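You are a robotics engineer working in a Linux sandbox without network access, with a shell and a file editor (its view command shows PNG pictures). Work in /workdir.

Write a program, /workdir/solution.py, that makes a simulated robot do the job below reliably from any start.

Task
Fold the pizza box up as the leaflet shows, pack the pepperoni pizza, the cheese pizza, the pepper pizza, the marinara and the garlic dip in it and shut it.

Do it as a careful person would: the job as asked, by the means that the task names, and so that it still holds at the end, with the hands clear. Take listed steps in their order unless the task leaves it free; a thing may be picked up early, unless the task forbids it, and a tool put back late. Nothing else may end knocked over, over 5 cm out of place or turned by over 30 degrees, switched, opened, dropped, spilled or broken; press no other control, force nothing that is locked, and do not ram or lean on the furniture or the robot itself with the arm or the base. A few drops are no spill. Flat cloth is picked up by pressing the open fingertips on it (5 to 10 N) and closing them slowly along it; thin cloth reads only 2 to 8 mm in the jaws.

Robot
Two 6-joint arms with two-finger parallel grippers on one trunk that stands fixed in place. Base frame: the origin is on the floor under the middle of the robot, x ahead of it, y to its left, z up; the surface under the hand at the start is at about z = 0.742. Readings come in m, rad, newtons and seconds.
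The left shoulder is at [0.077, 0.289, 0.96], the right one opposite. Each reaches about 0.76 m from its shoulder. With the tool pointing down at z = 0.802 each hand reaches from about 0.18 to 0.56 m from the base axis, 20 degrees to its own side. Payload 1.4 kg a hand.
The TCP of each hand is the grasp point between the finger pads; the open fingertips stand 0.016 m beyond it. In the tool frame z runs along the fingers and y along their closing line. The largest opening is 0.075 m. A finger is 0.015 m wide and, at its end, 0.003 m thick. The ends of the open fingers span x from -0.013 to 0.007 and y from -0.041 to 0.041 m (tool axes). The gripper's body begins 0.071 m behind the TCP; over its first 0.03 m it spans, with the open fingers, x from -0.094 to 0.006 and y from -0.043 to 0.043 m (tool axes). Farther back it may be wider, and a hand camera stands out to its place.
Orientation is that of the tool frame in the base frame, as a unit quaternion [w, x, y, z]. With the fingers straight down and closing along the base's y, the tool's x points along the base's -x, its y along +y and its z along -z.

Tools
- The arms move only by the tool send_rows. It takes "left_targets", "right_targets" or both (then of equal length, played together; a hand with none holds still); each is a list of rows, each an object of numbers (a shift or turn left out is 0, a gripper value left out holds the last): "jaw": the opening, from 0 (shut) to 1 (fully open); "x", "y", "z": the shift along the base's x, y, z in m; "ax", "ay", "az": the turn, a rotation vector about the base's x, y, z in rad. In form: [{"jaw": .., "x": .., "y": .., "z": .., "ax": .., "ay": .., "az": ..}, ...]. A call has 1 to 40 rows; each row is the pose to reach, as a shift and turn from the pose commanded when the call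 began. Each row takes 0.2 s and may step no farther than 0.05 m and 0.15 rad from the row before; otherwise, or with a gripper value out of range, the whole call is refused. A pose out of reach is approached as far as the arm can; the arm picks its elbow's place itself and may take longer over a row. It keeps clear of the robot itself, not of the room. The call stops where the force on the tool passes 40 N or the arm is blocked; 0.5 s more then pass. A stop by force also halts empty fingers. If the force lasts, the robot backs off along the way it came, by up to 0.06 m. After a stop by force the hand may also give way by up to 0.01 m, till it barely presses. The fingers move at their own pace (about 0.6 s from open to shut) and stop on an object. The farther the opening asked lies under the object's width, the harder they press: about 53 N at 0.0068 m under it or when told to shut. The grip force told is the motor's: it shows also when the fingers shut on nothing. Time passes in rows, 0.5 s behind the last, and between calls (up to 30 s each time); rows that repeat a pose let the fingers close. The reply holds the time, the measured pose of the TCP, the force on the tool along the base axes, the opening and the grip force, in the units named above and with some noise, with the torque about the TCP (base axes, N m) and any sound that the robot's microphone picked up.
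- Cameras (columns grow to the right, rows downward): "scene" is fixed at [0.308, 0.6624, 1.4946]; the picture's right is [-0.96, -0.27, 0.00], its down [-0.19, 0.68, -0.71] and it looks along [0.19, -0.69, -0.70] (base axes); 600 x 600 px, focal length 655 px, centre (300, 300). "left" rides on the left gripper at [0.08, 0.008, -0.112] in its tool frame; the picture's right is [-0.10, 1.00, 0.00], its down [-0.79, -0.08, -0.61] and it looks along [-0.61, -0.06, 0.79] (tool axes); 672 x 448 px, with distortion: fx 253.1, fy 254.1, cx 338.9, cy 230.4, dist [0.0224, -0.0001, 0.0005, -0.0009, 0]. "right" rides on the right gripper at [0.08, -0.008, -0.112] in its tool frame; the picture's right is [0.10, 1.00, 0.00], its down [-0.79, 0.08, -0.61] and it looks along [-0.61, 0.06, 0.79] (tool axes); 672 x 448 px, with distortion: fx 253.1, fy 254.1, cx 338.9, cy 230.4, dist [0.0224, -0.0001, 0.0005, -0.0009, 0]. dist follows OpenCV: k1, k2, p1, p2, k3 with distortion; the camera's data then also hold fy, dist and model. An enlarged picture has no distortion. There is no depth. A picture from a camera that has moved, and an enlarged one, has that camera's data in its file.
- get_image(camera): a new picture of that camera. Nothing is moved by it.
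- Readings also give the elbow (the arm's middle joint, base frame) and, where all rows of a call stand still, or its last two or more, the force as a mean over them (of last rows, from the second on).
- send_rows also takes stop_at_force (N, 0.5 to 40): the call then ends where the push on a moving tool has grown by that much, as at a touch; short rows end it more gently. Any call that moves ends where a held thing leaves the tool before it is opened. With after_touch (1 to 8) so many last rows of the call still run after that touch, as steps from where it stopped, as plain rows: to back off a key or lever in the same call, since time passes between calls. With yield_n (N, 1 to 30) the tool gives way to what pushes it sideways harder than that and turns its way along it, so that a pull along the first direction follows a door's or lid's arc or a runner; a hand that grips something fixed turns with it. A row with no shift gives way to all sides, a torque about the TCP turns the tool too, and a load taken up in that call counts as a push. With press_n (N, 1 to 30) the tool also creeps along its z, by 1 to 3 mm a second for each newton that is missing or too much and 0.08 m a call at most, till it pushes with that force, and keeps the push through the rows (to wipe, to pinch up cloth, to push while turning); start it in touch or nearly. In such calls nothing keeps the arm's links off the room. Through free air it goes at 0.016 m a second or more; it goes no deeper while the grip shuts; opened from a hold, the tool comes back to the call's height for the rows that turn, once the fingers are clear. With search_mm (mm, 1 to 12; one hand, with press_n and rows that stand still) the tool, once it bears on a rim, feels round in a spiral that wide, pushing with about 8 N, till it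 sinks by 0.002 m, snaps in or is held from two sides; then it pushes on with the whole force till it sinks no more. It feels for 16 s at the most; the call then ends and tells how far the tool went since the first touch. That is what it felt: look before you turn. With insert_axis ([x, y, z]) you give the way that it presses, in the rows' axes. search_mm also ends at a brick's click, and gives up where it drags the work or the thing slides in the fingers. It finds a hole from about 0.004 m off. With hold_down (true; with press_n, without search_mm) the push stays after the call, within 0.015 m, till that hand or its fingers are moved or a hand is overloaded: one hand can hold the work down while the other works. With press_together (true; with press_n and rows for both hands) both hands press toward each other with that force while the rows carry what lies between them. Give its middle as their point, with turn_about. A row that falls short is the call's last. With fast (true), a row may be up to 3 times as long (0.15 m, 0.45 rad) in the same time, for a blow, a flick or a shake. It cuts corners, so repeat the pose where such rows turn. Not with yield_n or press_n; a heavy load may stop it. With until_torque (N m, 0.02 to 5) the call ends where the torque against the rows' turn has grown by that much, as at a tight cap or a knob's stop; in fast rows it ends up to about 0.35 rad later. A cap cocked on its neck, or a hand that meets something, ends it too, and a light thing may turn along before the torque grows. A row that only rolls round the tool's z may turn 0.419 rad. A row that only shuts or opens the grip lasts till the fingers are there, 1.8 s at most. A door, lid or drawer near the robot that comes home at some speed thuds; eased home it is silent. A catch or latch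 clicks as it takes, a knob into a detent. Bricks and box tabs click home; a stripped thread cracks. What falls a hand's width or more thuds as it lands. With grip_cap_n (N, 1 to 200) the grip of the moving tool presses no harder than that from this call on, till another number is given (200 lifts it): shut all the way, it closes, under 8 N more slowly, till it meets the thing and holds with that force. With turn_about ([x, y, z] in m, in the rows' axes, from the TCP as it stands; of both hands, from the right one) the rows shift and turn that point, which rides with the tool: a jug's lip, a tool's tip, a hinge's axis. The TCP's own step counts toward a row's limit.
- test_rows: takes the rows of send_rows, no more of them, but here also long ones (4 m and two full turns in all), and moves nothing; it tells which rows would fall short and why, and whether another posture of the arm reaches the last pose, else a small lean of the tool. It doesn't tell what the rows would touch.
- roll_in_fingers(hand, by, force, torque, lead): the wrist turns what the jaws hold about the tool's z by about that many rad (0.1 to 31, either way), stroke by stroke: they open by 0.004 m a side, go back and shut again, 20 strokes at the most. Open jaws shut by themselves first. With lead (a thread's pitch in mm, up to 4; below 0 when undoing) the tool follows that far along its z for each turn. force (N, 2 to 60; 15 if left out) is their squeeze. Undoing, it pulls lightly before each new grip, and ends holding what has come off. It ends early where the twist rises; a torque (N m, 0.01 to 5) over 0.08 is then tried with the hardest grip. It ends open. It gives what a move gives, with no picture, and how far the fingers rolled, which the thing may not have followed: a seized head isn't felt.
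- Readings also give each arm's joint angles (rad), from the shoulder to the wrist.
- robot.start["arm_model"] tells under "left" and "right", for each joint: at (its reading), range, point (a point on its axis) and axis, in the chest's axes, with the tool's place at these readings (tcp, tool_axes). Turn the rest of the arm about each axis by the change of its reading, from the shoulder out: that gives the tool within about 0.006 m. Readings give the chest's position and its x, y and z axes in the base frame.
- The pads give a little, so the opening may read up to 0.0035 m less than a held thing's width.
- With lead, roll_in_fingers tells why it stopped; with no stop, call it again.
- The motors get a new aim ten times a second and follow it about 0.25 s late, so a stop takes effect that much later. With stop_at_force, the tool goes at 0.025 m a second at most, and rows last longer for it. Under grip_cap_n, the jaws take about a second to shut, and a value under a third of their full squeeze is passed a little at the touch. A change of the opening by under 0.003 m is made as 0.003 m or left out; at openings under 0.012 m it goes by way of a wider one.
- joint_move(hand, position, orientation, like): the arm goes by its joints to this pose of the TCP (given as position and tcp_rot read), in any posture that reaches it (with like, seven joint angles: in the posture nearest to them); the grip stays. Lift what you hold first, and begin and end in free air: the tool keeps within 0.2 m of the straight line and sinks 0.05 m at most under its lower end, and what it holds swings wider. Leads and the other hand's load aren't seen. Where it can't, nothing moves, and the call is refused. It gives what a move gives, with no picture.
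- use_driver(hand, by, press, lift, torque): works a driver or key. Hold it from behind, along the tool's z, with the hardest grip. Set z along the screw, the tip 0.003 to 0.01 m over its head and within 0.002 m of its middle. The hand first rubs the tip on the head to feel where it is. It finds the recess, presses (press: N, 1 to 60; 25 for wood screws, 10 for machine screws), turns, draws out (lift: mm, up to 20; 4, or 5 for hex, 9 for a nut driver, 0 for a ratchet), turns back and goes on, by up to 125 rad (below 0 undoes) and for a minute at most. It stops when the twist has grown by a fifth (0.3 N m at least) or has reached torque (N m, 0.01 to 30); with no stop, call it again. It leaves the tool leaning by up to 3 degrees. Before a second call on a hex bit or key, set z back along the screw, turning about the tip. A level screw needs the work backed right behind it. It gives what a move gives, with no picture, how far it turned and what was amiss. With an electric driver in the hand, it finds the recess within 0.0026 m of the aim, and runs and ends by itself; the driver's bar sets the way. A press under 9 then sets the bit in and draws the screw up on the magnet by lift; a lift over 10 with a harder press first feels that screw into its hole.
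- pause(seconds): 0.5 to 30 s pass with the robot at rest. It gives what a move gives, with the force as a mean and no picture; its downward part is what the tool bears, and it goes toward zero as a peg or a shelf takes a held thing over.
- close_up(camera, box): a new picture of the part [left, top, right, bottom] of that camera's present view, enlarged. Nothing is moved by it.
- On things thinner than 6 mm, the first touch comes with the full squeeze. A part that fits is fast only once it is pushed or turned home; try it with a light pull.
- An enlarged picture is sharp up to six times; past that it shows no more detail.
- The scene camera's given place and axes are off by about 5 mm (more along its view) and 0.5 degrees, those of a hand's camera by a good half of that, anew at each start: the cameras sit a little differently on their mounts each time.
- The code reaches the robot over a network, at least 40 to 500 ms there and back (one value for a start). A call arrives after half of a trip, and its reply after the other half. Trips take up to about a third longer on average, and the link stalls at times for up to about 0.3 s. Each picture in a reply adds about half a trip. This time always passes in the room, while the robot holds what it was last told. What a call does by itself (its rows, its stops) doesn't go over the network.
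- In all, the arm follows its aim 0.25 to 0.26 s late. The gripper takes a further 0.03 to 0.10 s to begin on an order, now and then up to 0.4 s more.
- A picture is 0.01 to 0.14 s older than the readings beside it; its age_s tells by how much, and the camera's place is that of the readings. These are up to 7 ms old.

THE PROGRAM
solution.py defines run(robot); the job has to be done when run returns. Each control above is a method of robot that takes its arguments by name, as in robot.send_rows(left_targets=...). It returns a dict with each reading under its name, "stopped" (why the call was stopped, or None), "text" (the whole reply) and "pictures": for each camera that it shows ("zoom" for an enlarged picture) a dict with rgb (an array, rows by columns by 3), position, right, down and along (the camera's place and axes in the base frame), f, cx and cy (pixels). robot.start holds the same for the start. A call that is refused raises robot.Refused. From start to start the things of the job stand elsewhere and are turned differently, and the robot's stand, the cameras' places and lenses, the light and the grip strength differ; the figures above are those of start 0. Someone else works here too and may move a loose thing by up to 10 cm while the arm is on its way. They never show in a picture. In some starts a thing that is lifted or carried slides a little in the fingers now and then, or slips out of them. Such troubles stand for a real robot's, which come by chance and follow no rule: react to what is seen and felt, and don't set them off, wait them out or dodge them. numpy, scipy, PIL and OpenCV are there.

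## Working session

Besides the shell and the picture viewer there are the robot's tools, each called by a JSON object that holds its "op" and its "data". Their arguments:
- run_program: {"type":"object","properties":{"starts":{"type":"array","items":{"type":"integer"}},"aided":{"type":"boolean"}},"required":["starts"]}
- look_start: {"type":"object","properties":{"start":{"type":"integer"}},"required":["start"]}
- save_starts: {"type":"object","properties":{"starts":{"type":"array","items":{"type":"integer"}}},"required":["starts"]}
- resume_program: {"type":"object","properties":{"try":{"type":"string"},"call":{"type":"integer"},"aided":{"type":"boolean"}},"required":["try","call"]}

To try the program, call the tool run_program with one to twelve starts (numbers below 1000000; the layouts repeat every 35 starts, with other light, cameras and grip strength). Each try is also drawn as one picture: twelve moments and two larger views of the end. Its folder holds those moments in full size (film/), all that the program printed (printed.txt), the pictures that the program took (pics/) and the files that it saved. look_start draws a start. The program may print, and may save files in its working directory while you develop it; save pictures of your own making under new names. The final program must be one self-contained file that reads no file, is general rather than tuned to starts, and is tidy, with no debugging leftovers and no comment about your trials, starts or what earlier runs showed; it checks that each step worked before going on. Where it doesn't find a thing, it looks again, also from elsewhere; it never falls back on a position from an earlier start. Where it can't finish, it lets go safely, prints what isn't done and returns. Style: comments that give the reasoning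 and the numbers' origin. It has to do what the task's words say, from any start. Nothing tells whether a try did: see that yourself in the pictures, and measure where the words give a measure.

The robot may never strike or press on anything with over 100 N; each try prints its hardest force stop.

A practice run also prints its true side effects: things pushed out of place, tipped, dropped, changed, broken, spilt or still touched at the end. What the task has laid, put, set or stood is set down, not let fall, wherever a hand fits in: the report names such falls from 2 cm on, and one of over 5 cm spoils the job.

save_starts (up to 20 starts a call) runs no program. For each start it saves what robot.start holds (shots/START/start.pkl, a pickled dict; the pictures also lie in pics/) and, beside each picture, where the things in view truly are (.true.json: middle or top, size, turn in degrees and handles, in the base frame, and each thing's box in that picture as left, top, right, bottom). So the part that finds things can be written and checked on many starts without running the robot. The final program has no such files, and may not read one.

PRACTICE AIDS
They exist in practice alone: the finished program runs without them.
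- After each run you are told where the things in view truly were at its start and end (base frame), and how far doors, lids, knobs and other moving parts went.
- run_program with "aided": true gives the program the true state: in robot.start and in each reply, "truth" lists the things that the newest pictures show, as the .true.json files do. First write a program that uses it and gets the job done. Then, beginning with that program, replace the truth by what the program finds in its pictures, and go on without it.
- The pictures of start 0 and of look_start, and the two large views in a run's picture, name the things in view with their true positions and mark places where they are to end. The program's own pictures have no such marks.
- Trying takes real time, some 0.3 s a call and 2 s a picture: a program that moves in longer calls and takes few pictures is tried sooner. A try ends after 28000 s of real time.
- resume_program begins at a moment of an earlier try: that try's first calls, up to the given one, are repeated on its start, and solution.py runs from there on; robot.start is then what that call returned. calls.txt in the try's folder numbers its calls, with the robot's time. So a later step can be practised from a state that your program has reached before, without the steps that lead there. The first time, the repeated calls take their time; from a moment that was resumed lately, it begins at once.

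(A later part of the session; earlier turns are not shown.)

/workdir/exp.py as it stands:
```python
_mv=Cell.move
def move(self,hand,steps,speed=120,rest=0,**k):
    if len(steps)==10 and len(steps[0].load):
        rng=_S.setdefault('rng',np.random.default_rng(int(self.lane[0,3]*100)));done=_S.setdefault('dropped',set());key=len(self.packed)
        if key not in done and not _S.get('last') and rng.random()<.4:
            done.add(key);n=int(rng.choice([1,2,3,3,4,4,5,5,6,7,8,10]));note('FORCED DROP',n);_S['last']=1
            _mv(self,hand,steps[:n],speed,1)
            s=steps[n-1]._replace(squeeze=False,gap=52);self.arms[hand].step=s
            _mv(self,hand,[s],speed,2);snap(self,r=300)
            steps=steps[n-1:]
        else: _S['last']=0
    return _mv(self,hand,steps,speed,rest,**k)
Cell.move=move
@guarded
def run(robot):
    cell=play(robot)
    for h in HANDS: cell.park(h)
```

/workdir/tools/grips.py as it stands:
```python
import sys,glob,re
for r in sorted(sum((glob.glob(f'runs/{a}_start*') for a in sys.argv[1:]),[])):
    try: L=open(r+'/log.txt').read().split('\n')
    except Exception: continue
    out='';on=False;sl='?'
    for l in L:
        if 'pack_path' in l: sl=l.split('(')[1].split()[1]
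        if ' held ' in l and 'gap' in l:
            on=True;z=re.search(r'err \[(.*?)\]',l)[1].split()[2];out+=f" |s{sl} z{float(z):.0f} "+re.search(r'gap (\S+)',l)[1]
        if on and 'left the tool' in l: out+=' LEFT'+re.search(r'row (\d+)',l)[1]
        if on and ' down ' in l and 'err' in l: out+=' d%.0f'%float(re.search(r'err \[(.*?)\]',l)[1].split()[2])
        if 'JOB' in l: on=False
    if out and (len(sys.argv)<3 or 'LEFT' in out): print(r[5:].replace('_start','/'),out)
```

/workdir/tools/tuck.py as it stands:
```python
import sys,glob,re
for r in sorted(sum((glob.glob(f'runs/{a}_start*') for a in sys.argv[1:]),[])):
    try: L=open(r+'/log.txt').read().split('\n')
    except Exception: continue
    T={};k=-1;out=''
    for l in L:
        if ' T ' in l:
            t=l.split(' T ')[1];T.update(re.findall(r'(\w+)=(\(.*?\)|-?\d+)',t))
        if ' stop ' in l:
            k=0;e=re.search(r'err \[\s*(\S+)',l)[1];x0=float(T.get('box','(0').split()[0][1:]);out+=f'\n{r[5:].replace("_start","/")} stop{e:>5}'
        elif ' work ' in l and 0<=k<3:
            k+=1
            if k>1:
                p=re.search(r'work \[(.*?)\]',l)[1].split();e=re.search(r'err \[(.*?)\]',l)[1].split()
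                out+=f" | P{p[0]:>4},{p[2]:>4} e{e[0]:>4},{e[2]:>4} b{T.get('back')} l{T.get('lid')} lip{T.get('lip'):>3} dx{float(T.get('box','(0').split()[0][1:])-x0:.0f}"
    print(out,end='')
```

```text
truly, parts that move: pizza box front wall turns from 90 (shut) to 0 (open) degrees: -0 at the start, -0.9 to 90.7 on the way, 89.4 at the end; pizza box wall top turns from 90 (shut) to 0 (open) degrees: -0 at the start, -0.4 to 87.7 on the way, 85.6 at the end; pizza box right side turns from 90 (shut) to 0 (open) degrees: 0 at the start, 0 to 144.2 on the way, 89 at the end; pizza box left side turns from 90 (shut) to 0 (open) degrees: 0 at the start, 0 to 154.4 on the way, 89.2 at the end; pizza box inner wall turns from 90 (shut) to 0 (open) degrees: -0 at the start, -0 to 154.9 on the way, 93.5 at the end; pizza box back wall turns from 90 (shut) to 0 (open) degrees: -0 at the start, -1.3 to 88.4 on the way, 40.9 at the end; pizza box right front ear turns from 90 (shut) to 0 (open) degrees: -0 at the start, -18.1 to 140 on the way, 89.6 at the end; pizza box left front ear turns from 90 (shut) to 0 (open) degrees: -0 at the start, -52.4 to 137.2 on the way, 89.6 at the end
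Trouble when trying to pack the pepperoni pizza: the pepperoni pizza isn't in the left hand
Trouble when trying to pack the garlic dip: the garlic dip isn't in the left hand
Trouble when trying to pack the garlic dip: the garlic dip doesn't stay in its place
Trouble when trying to pack the garlic dip: the garlic dip doesn't stay in its place
Trouble when trying to pack the garlic dip: the garlic dip doesn't stay in its place
Trouble when trying to pack the garlic dip: the garlic dip doesn't stay in its place

start 85: the program ran to its end; ended at 2953 s after 935 calls; force stops 0; side effects: none; picture: runs/091_start85/film.png
truly, at the start (base frame, m): pizza box middle [0.465, -0.183, 0.74], turned -87.0 degrees; pepperoni pizza middle [0.61, 0.11, 0.756], turned -83.0 degrees; pizza box inside top [0.467, -0.183, 0.741], turned -87.0 degrees; cheese pizza middle [0.537, 0.102, 0.756], turned -81.0 degrees; pepper pizza middle [0.463, 0.094, 0.756], turned -84.0 degrees; marinara middle [0.387, 0.126, 0.757], turned -84.0 degrees; garlic dip middle [0.396, 0.046, 0.757], turned -84.0 degrees; pizza box left front ear middle [0.357, -0.073, 0.74], turned to -0.0 degrees (shut 90.0, open 0.0); pizza box inner wall middle [0.308, -0.191, 0.74], turned to 0.0 degrees (shut 90.0, open 0.0); pizza box wall top middle [0.336, -0.19, 0.74], turned to -0.0 degrees (shut 90.0, open 0.0); pizza box front wall middle [0.364, -0.188, 0.74], turned to -0.0 degrees (shut 90.0, open 0.0); pizza box left side middle [0.459, -0.067, 0.74], turned to 0.0 degrees (shut 90.0, open 0.0); orange t-shirt middle [0.373, 0.33, 0.765], its own corners (two of the hem, then the upper outer ends) [[0.402, 0.278, 0.744], [0.353, 0.298, 0.74], [0.405, 0.343, 0.739], [0.228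, 0.313, 0.745]], the middle of its top edge [0.331, 0.365, 0.74], 20% lying open; pizza box right front ear middle [0.368, -0.304, 0.74], turned to -0.0 degrees (shut 90.0, open 0.0); pizza box left back ear middle [0.56, -0.063, 0.74], turned to 0.0 degrees (shut 90.0, open 0.0); wooden serving board middle [0.496, 0.097, 0.742], turned -84.0 degrees
truly, at the end (base frame, m): pizza box middle [0.344, -0.189, 0.74], turned -80.0 degrees; pepperoni pizza middle [0.363, -0.138, 0.751], turned 10.0 degrees; pizza box inside top [0.345, -0.188, 0.741], turned -80.0 degrees; cheese pizza middle [0.367, -0.188, 0.751], turned 10.0 degrees; pepper pizza middle [0.379, -0.238, 0.751], turned -170.0 degrees; marinara middle [0.312, -0.236, 0.752], turned -125.0 degrees; garlic dip middle [0.3, -0.156, 0.752], turned 16.0 degrees; orange t-shirt middle [0.373, 0.33, 0.765], its own corners (two of the hem, then the upper outer ends) [[0.402, 0.278, 0.744], [0.353, 0.298, 0.74], [0.405, 0.343, 0.739], [0.228, 0.313, 0.745]], the middle of its top edge [0.331, 0.365, 0.74], 20% lying open; pizza box right side middle [0.36, -0.278, 0.764], turned to 90.7 degrees (shut 90.0, open 0.0); pizza box right lid wing middle [0.363, -0.272, 0.767], turned to 93.4 degrees (shut 90.0, open 0.0); folded orange t-shirt middle [0.422, -0.451, 0.769], turned -89.0 degrees; pizza box right front ear middle [0.282, -0.263, 0.764], turned to 89.6 degrees (shut 90.0, open 0.0); folded orange t-shirt middle [0.426, -0.453, 0.749], turned -87.0 degrees; pizza box wall top middle [0.271, -0.202, 0.789], turned to 88.3 degrees (shut 90.0, open 0.0); pizza box lid middle [0.35, -0.187, 0.786], turned to 94.4 degrees (shut 90.0, open 0.0); pizza box front wall middle [0.268, -0.202, 0.764], turned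 to 89.4 degrees (shut 90.0, open 0.0)
truly, parts that move: pizza box left front ear turns from 90 (shut) to 0 (open) degrees: -0 at the start, -48.2 to 136.8 on the way, 89.6 at the end; pizza box inner wall turns from 90 (shut) to 0 (open) degrees: 0 at the start, 0 to 154.9 on the way, 90.8 at the end; pizza box wall top turns from 90 (shut) to 0 (open) degrees: -0 at the start, -0 to 90.3 on the way, 88.3 at the end; pizza box front wall turns from 90 (shut) to 0 (open) degrees: -0 at the start, -0.1 to 90.7 on the way, 89.4 at the end; pizza box left side turns from 90 (shut) to 0 (open) degrees: 0 at the start, 0 to 153.2 on the way, 89.6 at the end; pizza box right front ear turns from 90 (shut) to 0 (open) degrees: -0 at the start, -43.1 to 140.1 on the way, 89.6 at the end; pizza box left back ear turns from 90 (shut) to 0 (open) degrees: 0 at the start, -48.6 to 146.7 on the way, 89.4 at the end; pizza box right side turns from 90 (shut) to 0 (open) degrees: 0 at the start, 0 to 151.8 on the way, 90.7 at the end
Trouble when trying to pack the pepper pizza: the pepper pizza isn't in the right hand
Trouble when trying to pack the cheese pizza: the cheese pizza isn't in the left hand
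Trouble when trying to pack the pepperoni pizza: the pepperoni pizza isn't in the left hand

start 87: the program ran to its end; ended at 3305 s after 1105 calls; force stops 1, the hardest at 40 N; side effects: pz marinara was dropped, not set down; marinara was let fall 6 cm into its place; picture: runs/091_start87/film.png
truly, at the start (base frame, m): pizza box middle [0.345, -0.076, 0.733], turned -86.0 degrees; pepperoni pizza middle [0.644, 0.162, 0.749], turned -89.0 degrees; pizza box inside top [0.347, -0.076, 0.735], turned -86.0 degrees; cheese pizza middle [0.57, 0.162, 0.749], turned -87.0 degrees; pepper pizza middle [0.496, 0.161, 0.749], turned -90.0 degrees; marinara middle [0.423, 0.2, 0.75], turned -89.0 degrees; garlic dip middle [0.424, 0.12, 0.75], turned -89.0 degrees; pizza box front wall middle [0.244, -0.084, 0.733], turned to -0.0 degrees (shut 90.0, open 0.0); pizza box right side middle [0.354, -0.192, 0.733], turned to 0.0 degrees (shut 90.0, open 0.0); pizza box wall top middle [0.216, -0.086, 0.733], turned to -0.0 degrees (shut 90.0, open 0.0); pizza box right front ear middle [0.252, -0.199, 0.733], turned to -0.0 degrees (shut 90.0, open 0.0); pizza box back wall middle [0.446, -0.069, 0.733], turned to -0.0 degrees (shut 90.0, open 0.0); pizza box inner wall middle [0.189, -0.088, 0.733], turned to -0.0 degrees (shut 90.0, open 0.0); pizza box left side middle [0.337, 0.04, 0.733], turned to 0.0 degrees (shut 90.0, open 0.0); pizza box left front ear middle [0.235, 0.032, 0.733], turned to -0.0 degrees (shut 90.0, open 0.0); pizza box right back ear middle [0.454, -0.184, 0.733], turned to 0.0 degrees (shut 90.0, open 0.0)
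truly, at the end (base frame, m): pizza box middle [0.365, -0.05, 0.733], turned -124.0 degrees; pepperoni pizza middle [0.406, -0.02, 0.744], turned -34.0 degrees; pizza box inside top [0.367, -0.051, 0.735], turned -124.0 degrees; cheese pizza middle [0.388, -0.071, 0.744], turned -34.0 degrees; pepper pizza middle [0.354, -0.108, 0.744], turned -34.0 degrees; marinara middle [0.328, 0.161, 0.742], turned 9.0 degrees; garlic dip middle [0.423, 0.123, 0.75], turned -87.0 degrees; pizza box right lid wing middle [0.447, -0.209, 0.829], turned to 94.1 degrees (shut 90.0, open 0.0); pizza box lid flap middle [0.544, -0.171, 0.88], turned to 60.6 degrees (shut 90.0, open 0.0); pizza box lid middle [0.504, -0.144, 0.813], turned to -0.1 degrees (shut 90.0, open 0.0); pizza box left lid wing middle [0.544, -0.066, 0.829], turned to 91.4 degrees (shut 90.0, open 0.0); orange t-shirt middle [0.429, 0.405, 0.758], its own corners (two of the hem, then the upper outer ends) [[0.453, 0.35, 0.737], [0.406, 0.376, 0.733], [0.463, 0.415, 0.733], [0.284, 0.402, 0.739]], the middle of its top edge [0.391, 0.445, 0.733], 20% lying open; pizza box right back ear middle [0.389, -0.144, 0.758], turned to 91.2 degrees (shut 90.0, open 0.0); pizza box wall top middle [0.305, -0.008, 0.782], turned to 91.9 degrees (shut 90.0, open 0.0); pizza box back wall middle [0.444, -0.103, 0.75], turned to 41.5 degrees (shut 90.0, open 0.0); pizza box right side middle [0.314, -0.126, 0.758], turned to 89.4 degrees (shut 90.0, open 0.0)
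truly, parts that move: pizza box front wall turns from 90 (shut) to 0 (open) degrees: -0 at the start, -2.1 to 90.7 on the way, 89.4 at the end; pizza box right side turns from 90 (shut) to 0 (open) degrees: 0 at the start, 0 to 151.8 on the way, 89.4 at the end; pizza box wall top turns from 90 (shut) to 0 (open) degrees: -0 at the start, -0.1 to 93.8 on the way, 91.9 at the end; pizza box right front ear turns from 90 (shut) to 0 (open) degrees: -0 at the start, -43.3 to 139.6 on the way, 89.6 at the end; pizza box back wall turns from 90 (shut) to 0 (open) degrees: -0 at the start, -3.9 to 88.8 on the way, 41.5 at the end; pizza box inner wall turns from 90 (shut) to 0 (open) degrees: -0 at the start, -0 to 154.9 on the way, 87.3 at the end; pizza box left side turns from 90 (shut) to 0 (open) degrees: 0 at the start, 0 to 153.7 on the way, 89.8 at the end; pizza box left front ear turns from 90 (shut) to 0 (open) degrees: -0 at the start, -50 to 137.4 on the way, 89.6 at the end
Trouble when trying to roll the front wall over and lock it: stopped in row 7 (right hand): the force on the tool passed its limit at 40 N (the readings are from after the stop); the commanded pose is now the measured one
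Trouble when trying to pack the pepper pizza: the pepper pizza isn't in the left hand
Trouble when trying to pack the pepper pizza: the pepper pizza isn't in the right hand
Trouble when trying to pack the cheese pizza: the cheese pizza isn't in the left hand
Trouble when trying to pack the pepperoni pizza: the pepperoni pizza isn't in the left hand
Trouble when trying to pack the pepperoni pizza: the pepperoni pizza isn't in the left hand
Trouble when trying to pack the marinara: the marinara isn't in the left hand
Trouble when trying to pack the marinara: the marinara isn't to be found
Trouble when trying to pack the marinara: the marinara isn't to be found
Trouble when trying to pack the marinara: the marinara isn't to be found
Trouble when trying to pack the marinara: the marinara isn't to be found

start 88: the program ran to its end; ended at 3523 s after 1017 calls; force stops 0; side effects: pz garlic was dropped, not set down; garlic dip was let fall 5 cm into its place; picture: runs/091_start88/film.png
truly, at the start (base frame, m): pizza box middle [0.407, -0.207, 0.732], turned -93.0 degrees; pepperoni pizza middle [0.594, 0.042, 0.748], turned -90.0 degrees; pizza box inside top [0.408, -0.207, 0.733], turned -93.0 degrees; cheese pizza middle [0.52, 0.042, 0.748], turned -88.0 degrees; pepper pizza middle [0.446, 0.043, 0.748], turned -91.0 degrees; marinara middle [0.374, 0.083, 0.749], turned -90.0 degrees; garlic dip middle [0.374, 0.003, 0.749], turned -90.0 degrees; pizza box front wall middle [0.306, -0.202, 0.732], turned to -0.0 degrees (shut 90.0, open 0.0); pizza box wall top middle [0.278, -0.2, 0.732], turned to -0.0 degrees (shut 90.0, open 0.0); pizza box left front ear middle [0.311, -0.086, 0.732], turned to -0.0 degrees (shut 90.0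, open 0.0); pizza box inner wall middle [0.25, -0.199, 0.732], turned to 0.0 degrees (shut 90.0, open 0.0); pizza box left side middle [0.413, -0.091, 0.732], turned to 0.0 degrees (shut 90.0, open 0.0); pizza box right front ear middle [0.298, -0.317, 0.732], turned to -0.0 degrees (shut 90.0, open 0.0); pizza box right side middle [0.4, -0.323, 0.732], turned to 0.0 degrees (shut 90.0, open 0.0); pizza box back wall middle [0.508, -0.213, 0.732], turned to -0.0 degrees (shut 90.0, open 0.0); orange t-shirt middle [0.384, 0.288, 0.757], its own corners (two of the hem, then the upper outer ends) [[0.406, 0.233, 0.736], [0.36, 0.259, 0.732], [0.417, 0.297, 0.731], [0.238, 0.288, 0.737]], the middle of its top edge [0.346, 0.328, 0.732], 20% lying open
truly, at the end (base frame, m): pizza box middle [0.346, -0.203, 0.732], turned -78.0 degrees; pepperoni pizza middle [0.363, -0.144, 0.743], turned 12.0 degrees; pizza box inside top [0.347, -0.202, 0.733], turned -78.0 degrees; cheese pizza middle [0.377, -0.196, 0.743], turned -168.0 degrees; pizza box right lid wing middle [0.368, -0.286, 0.761], turned to 93.8 degrees (shut 90.0, open 0.0); pizza box right side middle [0.365, -0.293, 0.756], turned to 89.4 degrees (shut 90.0, open 0.0); folded orange t-shirt middle [0.351, -0.48, 0.761], turned -89.0 degrees; pizza box right front ear middle [0.287, -0.279, 0.757], turned to 89.6 degrees (shut 90.0, open 0.0); orange t-shirt middle [0.384, 0.288, 0.757], its own corners (two of the hem, then the upper outer ends) [[0.406, 0.233, 0.736], [0.36, 0.259, 0.732], [0.417, 0.297, 0.731], [0.238, 0.288, 0.737]], the middle of its top edge [0.346, 0.328, 0.732], 20% lying open; folded orange t-shirt middle [0.349, -0.488, 0.74], turned -92.0 degrees; pizza box wall top middle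 [0.274, -0.218, 0.781], turned to 83.9 degrees (shut 90.0, open 0.0); pizza box lid middle [0.353, -0.201, 0.779], turned to 93.6 degrees (shut 90.0, open 0.0); pizza box lid flap middle [0.282, -0.216, 0.758], turned to 86.1 degrees (shut 90.0, open 0.0); pizza box inner wall middle [0.278, -0.217, 0.757], turned to 95.2 degrees (shut 90.0, open 0.0); pizza box front wall middle [0.271, -0.219, 0.756], turned to 89.4 degrees (shut 90.0, open 0.0); pizza box back wall middle [0.422, -0.187, 0.756], turned to 87.5 degrees (shut 90.0, open 0.0)
truly, parts that move: pizza box front wall turns from 90 (shut) to 0 (open) degrees: -0 at the start, -3.5 to 90.7 on the way, 89.4 at the end; pizza box wall top turns from 90 (shut) to 0 (open) degrees: -0 at the start, -0.3 to 88.4 on the way, 83.9 at the end; pizza box left front ear turns from 90 (shut) to 0 (open) degrees: -0 at the start, -47.8 to 137.4 on the way, 89.6 at the end; pizza box inner wall turns from 90 (shut) to 0 (open) degrees: 0 at the start, 0 to 154.9 on the way, 95.2 at the end; pizza box left side turns from 90 (shut) to 0 (open) degrees: 0 at the start, 0 to 153.1 on the way, 89 at the end; pizza box right front ear turns from 90 (shut) to 0 (open) degrees: -0 at the start, -24.6 to 140.1 on the way, 89.6 at the end; pizza box right side turns from 90 (shut) to 0 (open) degrees: 0 at the start, 0 to 146.7 on the way, 89.4 at the end; pizza box back wall turns from 90 (shut) to 0 (open) degrees: -0 at the start, -1.2 to 90.5 on the way, 87.5 at the end
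Trouble when trying to pack the pepperoni pizza: the pepperoni pizza isn't in the left hand
Trouble when trying to pack the garlic dip: the garlic dip isn't in the right hand

start 89: the program ran to its end; ended at 3303 s after 972 calls; force stops 1, the hardest at 42 N; side effects: garlic dip was let fall 4 cm into its place; picture: runs/091_start89/film.png
truly, at the start (base frame, m): pizza box middle [0.456, -0.032, 0.748], turned -84.0 degrees; pepperoni pizza middle [0.563, 0.23, 0.764], turned -88.0 degrees; pizza box inside top [0.457, -0.032, 0.75], turned -84.0 degrees; cheese pizza middle [0.489, 0.229, 0.764], turned -86.0 degrees; pepper pizza middle [0.415, 0.227, 0.764], turned -89.0 degrees; marinara middle [0.342, 0.266, 0.765], turned -89.0 degrees; garlic dip middle [0.344, 0.186, 0.765], turned -89.0 degrees; pizza box inner wall middle [0.3, -0.048, 0.748], turned to 0.0 degrees (shut 90.0, open 0.0); pizza box wall top middle [0.327, -0.045, 0.748], turned to -0.0 degrees (shut 90.0, open 0.0); pizza box front wall middle [0.355, -0.043, 0.748], turned to -0.0 degrees (shut 90.0, open 0.0); pizza box left front ear middle [0.342, 0.073, 0.748], turned to -0.0 degrees (shut 90.0, open 0.0); wooden serving board middle [0.448, 0.228, 0.751], turned -89.0 degrees; pizza box right front ear middle [0.366, -0.158, 0.748], turned to -0.0 degrees (shut 90.0, open 0.0); pizza box left side middle [0.444, 0.083, 0.748], turned to 0.0 degrees (shut 90.0, open 0.0); orange t-shirt middle [0.384, 0.475, 0.773], its own corners (two of the hem, then the upper outer ends) [[0.408, 0.42, 0.752], [0.361, 0.445, 0.748], [0.417, 0.485, 0.748], [0.238, 0.469, 0.754]], the middle of its top edge [0.345, 0.513, 0.748], 20% lying open; pizza box right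 side middle [0.468, -0.148, 0.748], turned to 0.0 degrees (shut 90.0, open 0.0)
truly, at the end (base frame, m): pizza box middle [0.375, -0.029, 0.748], turned -110.0 degrees; pepperoni pizza middle [0.417, 0.006, 0.759], turned -21.0 degrees; pizza box inside top [0.376, -0.03, 0.75], turned -110.0 degrees; cheese pizza middle [0.399, -0.045, 0.759], turned 159.0 degrees; pepper pizza middle [0.381, -0.092, 0.759], turned -20.0 degrees; marinara middle [0.325, -0.054, 0.76], turned -20.0 degrees; garlic dip middle [0.359, 0.102, 0.768], turned -97.0 degrees; folded orange t-shirt middle [0.378, -0.296, 0.778], turned -88.0 degrees; folded orange t-shirt middle [0.376, -0.305, 0.757], turned -91.0 degrees; pizza box lid flap middle [0.577, -0.104, 0.894], turned to 65.1 degrees (shut 90.0, open 0.0); pizza box left lid wing middle [0.553, -0.004, 0.843], turned to 93.9 degrees (shut 90.0, open 0.0); pizza box lid middle [0.532, -0.088, 0.827], turned to 0.1 degrees (shut 90.0, open 0.0); pizza box right lid wing middle [0.493, -0.165, 0.843], turned to 93.4 degrees (shut 90.0, open 0.0); pizza box left back ear middle [0.466, 0.006, 0.773], turned to 90.0 degrees (shut 90.0, open 0.0); pizza box wall top middle [0.306, -0.004, 0.798], turned to 81.5 degrees (shut 90.0, open 0.0); pizza box back wall middle [0.464, -0.062, 0.764], turned to 41.0 degrees (shut 90.0, open 0.0)
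truly, parts that move: pizza box inner wall turns from 90 (shut) to 0 (open) degrees: 0 at the start, 0 to 155 on the way, 97.6 at the end; pizza box wall top turns from 90 (shut) to 0 (open) degrees: -0 at the start, -0 to 86.7 on the way, 81.5 at the end; pizza box front wall turns from 90 (shut) to 0 (open) degrees: -0 at the start, -0 to 90.7 on the way, 89.5 at the end; pizza box left front ear turns from 90 (shut) to 0 (open) degrees: -0 at the start, -56.3 to 137.3 on the way, 89.6 at the end; pizza box right front ear turns from 90 (shut) to 0 (open) degrees: -0 at the start, -27.8 to 140.6 on the way, 89.6 at the end; pizza box left side turns from 90 (shut) to 0 (open) degrees: 0 at the start, 0 to 155.6 on the way, 89.2 at the end; pizza box right side turns from 90 (shut) to 0 (open) degrees: 0 at the start, 0 to 148.1 on the way, 89.4 at the end; pizza box left back ear turns from 90 (shut) to 0 (open) degrees: 0 at the start, -56.7 to 151.9 on the way, 90 at the end
Trouble when trying to fold the lid's front flap: a path is out of the right arm's reach
Trouble when trying to fold the lid's front flap: stopped in row 8 (right hand): the force on the tool passed its limit at 42 N (the readings are from after the stop); the commanded pose is now the measured one
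Trouble when trying to pack the cheese pizza: the cheese pizza isn't in the left hand
Trouble when trying to pack the pepperoni pizza: the pepperoni pizza isn't in the left hand
Trouble when trying to pack the garlic dip: the garlic dip isn't in the left hand
Trouble when trying to pack the garlic dip: the garlic dip isn't to be found
Trouble when trying to pack the garlic dip: the garlic dip isn't to be found
Trouble when trying to pack the garlic dip: the garlic dip isn't to be found
Trouble when trying to pack the garlic dip: the garlic dip isn't to be found
```

```bash
cd /workdir; tools/sm 091 | cut -c1-260; python3 tools/tuck.py 091; echo; grep -c "FORCED DROP" runs/091*/log.txt | sed 's/runs.091_start//;s/.log.txt//' | tr '\n' ' '
```

```text
49: T | 29 92 | 90 | 83 | 68 84 | 64 87 | 91 | 1 | 84 88 | 91 | 69 | 42 | 10 T | -inf 3 | 5 | 6 | 4 | 180 
74: | 90 | 88 | 83 | 68 85 | 63 87 T | -23 57 89 | 1 | 89 | 92 | 66 | 43 T | -inf 4 | 7 | 5 T | -inf T -inf T -inf T -inf T -inf 
76: | 86 | 87 | 37 84 | 47 85 | 86 92 | 86 | 1 | 90 | 93 | 63 | 43 | 7 T | -inf 6 | 9 T | -inf 8 | 5 | 180 
77: | 23 T 24 91 | 86 | 46 85 | 46 85 | 85 92 | 45 88 T | 0 1 | 82 89 | 94 | 66 T | 12 T 12 T 11 T 11 T 11 
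79: T | 22 89 | 85 | 37 85 | 46 85 | 85 92 | 86 | 1 | 94 | 93 | 68 | 42 T | -inf T -inf T -inf T -inf T -inf 
80: | 92 | 89 | 81 | 56 85 | 75 92 | 45 88 | 0 1 | 88 | 93 | 65 | 42 | 4 | 6 | 8 | 4 T | -inf T -inf T -inf T -inf T -inf 
82: | 91 | 86 | 46 85 | 84 | 85 92 | 76 89 | 1 | 97 | 97 | 67 | 41 | 5 T | -inf 9 | 7 | 6 | 5 | 180 
83: | 91 | 85 | 84 | 37 85 | 85 92 | 86 | 1 | 92 | 92 | 68 | 41 | -1 | 8 T | -inf 11 | 7 T | -inf T -inf T -inf T -inf T -inf 
85: | 91 | 90 | 83 | 68 85 | 75 92 | 55 88 | 1 | 79 91 | 93 | 67 | 43 T | -inf 8 T | -inf 8 T | -inf 9 | 5 | 5 | 180 
87: | 92 | 90 | 83 | 55 84 | 75 92 | 91 T | 0 1 | 90 | 93 | 68 | 41 T | -inf T -inf 9 T | -inf 4 T | -inf T -inf 9 T | -inf T -inf T -inf T -inf T -inf 
88: | 91 | 87 | 83 | 56 85 | 75 92 | 55 87 | 1 | 88 | 93 | 68 | 42 | 10 | 1 T | -inf 5 | 5 T | -inf -1 | 175 181 
89: | 92 | 88 | 83 | 46 85 | 75 91 | 90 | 1 | 92 | 93 T | 1 T 1 83 | 41 | 9 T | -inf 7 T | -inf 8 | 4 T | -inf T -inf T -inf T -inf T -inf 

091/49 stop   1. | P 2.7,-0.2 e  1., 3.1 b84 l68 lip101 dx0 | P 2.7,-0.8 e 0.9, 1.3 b86 l79 lip106 dx3
091/76 stop -0.9 | P 2.8, 0.8 e-1.8, 1.2 b86 l69 lip 98 dx0 | P 3.9,-0.3 e -1.,-2.6 b86 l82 lip105 dx0
091/82 stop  4.6 | P 2.8,-0.6 e 2.1, 1.2 b85 l70 lip102 dx3 | P 2.8,-1.5 e 1.6,  0. b86 l81 lip102 dx5
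091/85 stop  -2. | P 3.2, -1. e-0.5, 1.4 b88 l66 lip105 dx0 | P 3.9,-1.8 e -1.,-0.7 b88 l79 lip107 dx0
091/88 stop -2.6 | P 2.8,-0.6 e-0.6, 2.8 b88 l65 lip106 dx0 | P 3.6,-2.1 e-0.1,-0.6 b88 l78 lip109 dx0
49:1 74:2 76:2 77:0 79:1 80:1 82:1 83:2 85:3 87:4 88:3 89:3 
```

```bash
cd /workdir
W=200 tools/lg 091_start77 10 11 | head -24; echo; W=220 tools/lg 091_start83 11 13 | head -30
```

```text
chose right 0.2 slide_path (left (35 50 0 0 23 0) (370 -135 729)) None
 look 620_right q=0.89 E top=82(86) inner=97(93) 
#624 work [0. 0. 0.] r tip [156.8 103. 27.6] err [0.4 0.3 1.1] rot [0.3 -0.2 0. ] F [-1.2 -1.5 0.5] gap 2.0/52.8 T box=(361 -136 733 y-15 t0)
 look 627_right q=0.81/0.88lip E top=82(86) inner=97(93) T box=(361 -136 732 y-15 t0)
chose right 5.3 tip_path (right (-35 50 48 180 28 0) back 60) None
 look 629_right q=0.60/0.66back,front,inner E top=82(86) inner=97(93) 
#632 tipped r tip [100.1 -89.5 40.1] err [7.4 2.9 6.8] rot [0.4 -2. 0.2] F [-3.1 1.4 1.5] gap 2.0/53.3 T back=52 lid=6 rbe=91 box=(404 -145 802 y-16 t58)
 snap 633 
 look 637_right q=0.78/0.84lf E top=82(86) back=15(22) lf=74(91) T back=22 lid=0 box=(362 -137 732 y-16 t0)
TROUBLE raise the back wall and the lid no arm can get there
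 look 639_right q=0.86 E top=82(86) back=16(22) lid=-5(-0) lf=74(91) 
JOB raise the back wall and the lid #0 -> 12
chose right 5.2 tip_path (right (-35 50 48 180 28 0) back 60) None
 look 641_right q=0.64/0.63front,inner,lf E top=82(86) inner=97(93) back=17(22) 
#644 tipped r tip [93.5 -91.3 38. ] err [0.8 1.2 4.7] rot [0.3 -0.5 0.3] F [-3.1 -0.8 2.5] gap 2.0/53.0 T back=56 lid=4 box=(401 -147 801 y-17 t60)
 snap 645 
 look 649_right q=0.83 E top=82(86) back=19(23) lid=-8(-0) lf=74(91) T back=23 lid=0 box=(363 -137 732 y-17 t0)
TROUBLE raise the back wall and the lid no arm can get there
 look 651_right q=0.85 E top=82(86) lid=-9(-0) lip=12(63) lf=74(91) dbox=[12.2 1.4 -3. 0.4] T lip=63
JOB raise the back wall and the lid #1 -> 12
chose right 4.7 tip_path (right (-35 50 48 180 28 0) back 60) None
 look 653_right q=0.60/0.60back,front,inner E top=82(86) inner=97(93) 
#656 tipped r tip [93.3 -92.5 35.8] err [0.5 0.1 2.5] rot [0.2 -0.3 0.1] F [-3.5 -0.5 1.1] gap 2.0/53.1 T back=28 rbe=90 box=(392 -144 767 y-18 t28)
 snap 657 

 food 612l cheese1.11d(4 4 -0) garlic1.12d(3 4 -0) marinar1.12 pepper1.12d(3 4 2) peppero1.10d(2 6 2)
chose left 1.2 slide_path (left (35 50 -15 0 23 0) (374 -77 746)) None
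 look 614_left q=0.85 E top=82(86) 
#618 work [0. 0. 0.] l tip [148.5 89.9 27. ] err [-0.6 0.5 -0.3] rot [0.2 0.4 0.1] F [-1.9 2.5 -0.3] gap 2.1/58.5 T box=(370 -81 750 y-35 t1)
 look 621_left q=0.90 E top=82(86) T box=(370 -80 749 y-35 t0)
chose left 0.1 pack_path (0 15 0) None
 food 624l cheese1.04d(3 4 -0) marinar1.12 pepper1.11 peppero1.05d(1 6 2)
#626 around l tip [-39.5 254. 12.4] err [-0.1 0.6 0. ] rot [0.3 -0.2 -0.2] F [-0.5 1.2 1.2] gap 61.6/0.1 
#627 held l tip [-40.1 253.8 10.3] err [-0.8 0.5 -2.2] rot [0.4 -0. -0.3] F [0. -0.2 1. ] gap 30.4/13.2 
 snap 628 
 look 630_left q=0.85/0.85rbe E top=82(86) T back=41
#632 down l tip [27.1 -52.9 5.3] err [-1.6 1.1 1.8] rot [0.3 0.4 -0.4] F [-0.4 1.2 2.8] gap 30.6/7.2 T rbe=86 box=(370 -81 749 y-35 t0)
 look 637_right q=0.81/0.85rbe/0.86back,lid,lip E top=82(86) T box=(369 -81 749 y-35 t0)
 food 637r cheese1.04 garlic1.12 peppero0.96
 look 639_right q=0.89 E top=82(86) 
 food 639r
 look 641_right q=0.91 E top=82(86) 
 food 641r
 food 642s cheese1.03d(5 4 1)
 look 645_left q=0.87 E top=82(86) 
 food 645l garlic0.97 marinar0.92
 food 647l cheese1.11d(4 3 2) garlic1.12d(4 3 1) pepper0.89@(30 -52 0)y0d(2 -11 -3) peppero1.04
JOB pack the pepper pizza #0 -> -1
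MARK 12 call 648 t 2280.30
 food 650l cheese1.11d(3 4 2) peppero1.10d(2 5 4)
chose left 0.4 pack_path (0 15 0) None
 food 653l cheese1.07d(4 2 1) garlic1.11d(6 4 -1) marinar0.95 peppero1.01
#655 around l tip [24.4 296.2 16.3] err [0.5 -0.3 2.4] rot [0.1 -0.3 0.2] F [0.6 -0.7 0.5] gap 62.7/0.1 
#656 held l tip [24.1 296.3 10.2] err [0.2 -0.2 -3.8] rot [0. -0. -0.1] F [2.7 -0.7 2.3] gap 38.2/2.9 
 snap 657 
```

```bash
cd /workdir && python3 tools/grips.py 091 | sed 's/|s[0-9-]* z[0-9-]* 4[34][.0-9/]* d[-0-9]*//g; s/ z[0-9-]*//g' | cut -c1-230; grep -h "FORCED DROP" -A1 runs/091_start{74,79,80,83,87,89}/log.txt | tr '\n' ' ' | sed 's/FORCED DROP/\nFD/g' | cut -c1-30 | tr '\n' ' '; for s in 74 79 80 83 87 89; do ls runs/091_start$s/food_*.jpg | sed 's/.*food_//;s/.jpg//' | sort -n | tr '\n' ' ' | cut -c1-200; echo; done
```

```text
091/49  |s25 37.6/2.5 d4 |s25 38.3/2.1 |s35 38.2/2.4 d5 |s35 34.9/6.2 d7  
091/74  |s25 36.9/3.4 |s15 37.2/3.7 d1 |s35 36.4/3.9 d7 |s35 38.2/2.2 d11 |s15 43.7/6.9
091/76  |s25 37.1/4.7 d8 |s15 39.4/1.9 |s15 38.4/2.8 d5 |s15 38.7/2.5 d4 |s15 44.2/6.6  
091/79  |s15 38.8/2.3
091/80  |s25 37.8/2.3 d4 |s35 36.9/3.8 d7 |s25 36.3/4.1 d4  |s15 44.0/6.6
091/82  |s15 36.7/4.0 d8 |s15 38.5/3.0 |s15 39.6/2.5 d4 |s25 38.9/2.5 d3  
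091/83  |s15 30.4/13.2 d2 |s15 38.2/2.9 d1 |s15 36.8/4.3 |s15 39.7/2.4 d1  |s15 44.5/3.0
091/85  |s35 37.3/4.2 |s15 37.6/4.9 d2 |s35 38.6/2.6 |s15 38.5/3.0 d2 |s25 38.5/3.4 |s25 38.6/3.0 d6  
091/87  |s25 41.3/5.6 LEFT17 |s15 38.6/3.3 |s15 36.3/6.0 d4 |s35 36.7/4.6 |s15 33.9/21.9 d3 |s25 38.6/2.0 LEFT13 |s15 39.4/1.9 |s25 37.8/3.4 d4 |s15 44.1/5.3
091/88  |s15 36.7/3.3 d3 |s35 36.7/3.9 d7 |s35 37.7/2.5 |s15 36.0/3.7 d8  |s8 43.9/2.5 
091/89  |s15 37.0/4.2 d0 |s15 38.6/2.7 |s15 38.4/3.0 d7 |s15 36.4/5.1 |s15 37.0/4.4 d5  |s15 44.1/6.8
 FD 4   snap 642  --  FD 1   snap 767  --  FD 6   snap 671  --  FD 8   snap 776  --  FD 6   snap 693  --  FD 5   snap 751 T box=(365 -78 FD 1   snap 761  --  FD 1   snap 801  --  FD 5   snap 876  --  FD 5   snap 944  --  FD 2   snap 730  --  FD 4   snap 768  --  FD 4   snap 834   021 023 627 631 651 658 676 680 694 711 715 722 741 745 752 756 760 776 780 784 788 792 796 800 804 808 812 816 822 826 830 834 838 842 846 854 858 862 866 872 876 880 885 889 897 901 905 909 913 917 

021 023 659 664 679 681 683 684 686 688 690 691 693 695 697 698 700 702 704 705 708 710 712 713 720 722 724 725 727 729 731 732 734 736 738 739 741 743 745 746 749 751 753 754 761 763 765 766 768 770 

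021 023 650 663 680 684 690 703 707 713 719 723 736 740 746 762 766 769 784 786 788 789 791 793 795 796 798 801 803 804 807 809 811 812 815 817 818 825 827 829 830 832 834 836 837 839 842 844 845 848 

021 023 612 624 637 639 641 642 645 647 650 653 666 670 673 678 685 701 704 717 721 724 737 741 744 759 762 765 768 771 774 777 780 783 786 789 795 798 801 804 807 810 813 816 819 822 825 831 834 837 

021 023 025 715 718 731 743 752 770 773 786 790 793 809 813 818 821 837 841 844 848 851 866 869 884 887 891 913 916 934 952 954 956 957 959 961 963 964 966 968 970 971 973 975 977 978 981 983 984 991 

021 023 700 703 716 720 723 738 741 754 758 761 776 788 801 804 807 820 824 827 842 844 846 847 849 851 852 854 856 857 859 861 862 865 868 869 875 877 879 880 882 884 885 887 889 890 892 894 895 898 
```

```bash
cd /workdir && cp exp_full.py exp.py && cat exp.py && wc -l src/* && cat mk fin && cat src/14_main.py
```

```text
@guarded
def run(robot):
    cell=play(robot)
    for h in HANDS: cell.park(h)
    94 src/01_geom.py
   132 src/02_box.py
    61 src/03_arm.py
    89 src/04_solids.py
    75 src/05_view.py
   342 src/06_belief.py
    56 src/07_find.py
   490 src/08_motion.py
   273 src/09_fold.py
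   170 src/10_front.py
   264 src/11_lid.py
   169 src/12_food.py
   168 src/13_pack.py
    88 src/14_main.py
   106 src/dev.py
  2577 total
#!/bin/bash
# mk exp.py : builds a development solution.py
cd /workdir; cat src/[0-9]*.py src/dev.py ${1:-exp.py} > solution.py; python3 -c "import ast;ast.parse(open('solution.py').read())"
#!/bin/bash
# builds the final solution.py
cd /workdir; cat src/[0-9]*.py | grep -v '# DEV' > solution.py; python3 -c "exec(open('solution.py').read())"; wc solution.py
# ---------------------------------------------------------------------------------------------
# The job. Every step ends with a look at the box, and is repeated till that shows it done.
# ---------------------------------------------------------------------------------------------

def survey(cell):
    """Find the blank, and by it the errors of both arms and all cameras."""
    belief = cell.belief
    find_box(belief, cell.scene)
    for hand in HANDS:
        belief.see_fingertips(View(hand, cell.robot.start["pictures"][hand]))
    for hand, s in zip(HANDS, (1, -1)):
        cell.lane = belief.box
        cell.inspect(hand)
        for point, heading in (((-40, s * 80, 0), s * 30), ((90, s * 70, 0), -s * 30), ((60, -s * 70, 0), -s * 60)):
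            with contextlib.suppress(Trouble):    # the far side may be out of this hand's reach
                view = cell.view_of(hand, apply(belief.box, point), 200, heading)
                belief.see_fingertips(view)
                belief.see_box(view)
    cell.lane = belief.box
    for name in FOOD:
        if name not in cell.food:
            look_for(cell, name)


def lift_lid(cell, attempt):
    if cell.belief["back"] + cell.belief["lid"] < 19:
        tip_box(cell, "back", 60, 340, SETTING)
    raise_lid(cell)


# A step is done when its measure is good; after a second attempt, fair will do.
Job = namedtuple("Job", "text action measure good fair")


def jobs(cell):
    belief = cell.belief

    def angle(*names):
        return lambda: sum(belief[name] for name in names)

    # The ears must pass under the rolled front wall, and the lid's side flaps inside the walls.
    for side in HANDS:
        yield Job(f"fold the {side} side up", partial(fold_flap, cell, side, FARTHEST), angle(side), 82, 76)
    for ear in ("left front ear", "right front ear"):
        yield Job(f"fold the {ear} in", partial(fold_ear, cell, ear, 138), angle(ear), 70, 62)
    for ear in ("right back ear", "left back ear"):
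        yield Job(f"fold the {ear} in", partial(fold_ear, cell, ear, 152), angle(ear), 86, 84)
    yield Job("roll the front wall over and lock it", partial(fold_front, cell), lambda: bool(belief.locked), True, True)
    for side in HANDS:
        yield Job(f"fold the lid's {side} flap", partial(fold_flap, cell, side + " flap", FARTHEST), angle(side + " flap"), 86, 82)
    # The lip is left springy: its pressure on the inner wall is what keeps the lid shut.
    yield Job("fold the lid's front flap", partial(fold_flap, cell, "lip", 112), angle("lip"), 58, 50)
    yield Job("raise the back wall and the lid", partial(lift_lid, cell), angle("back", "lid"), 37, 33)
    for name in WAYS_IN:
        yield Job(f"pack the {name}", partial(pack, cell, name), partial(room_round, cell, name), -2, -10)
    yield Job("shut the lid", partial(shut_lid, cell), angle("back", "lid"), 176.5, 176)


def insist(cell, job):
    for attempt in range(5):
        try:
            job.action(attempt)
        except (Trouble, cell.robot.Refused) as trouble:
            print(f"Trouble when trying to {job.text}: {trouble}")
            note('TROUBLE',job.text,trouble)    # DEV
            cell.let_go()
            cell.belief.box_may_slide(12)
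            cell.inspect(cell.last_moved)
        note(f'JOB {job.text} #{attempt} -> {job.measure():.0f}')    # DEV
        if job.measure() >= (job.fair if attempt else job.good):
            return
    raise Trouble("five attempts have failed")


def run(robot):
    cell = Cell(robot)
    left_to_do = list(jobs(cell))
    try:
        survey(cell)
        while left_to_do:
            insist(cell, left_to_do[0])
            del left_to_do[0]
    except (Trouble, robot.Refused) as trouble:
        print(f"Stopped: {trouble}. Not done: {'; '.join(job.text for job in left_to_do)}.")
        cell.let_go()
    for hand in HANDS:
        with contextlib.suppress(Trouble, robot.Refused):
            cell.park(hand)
```

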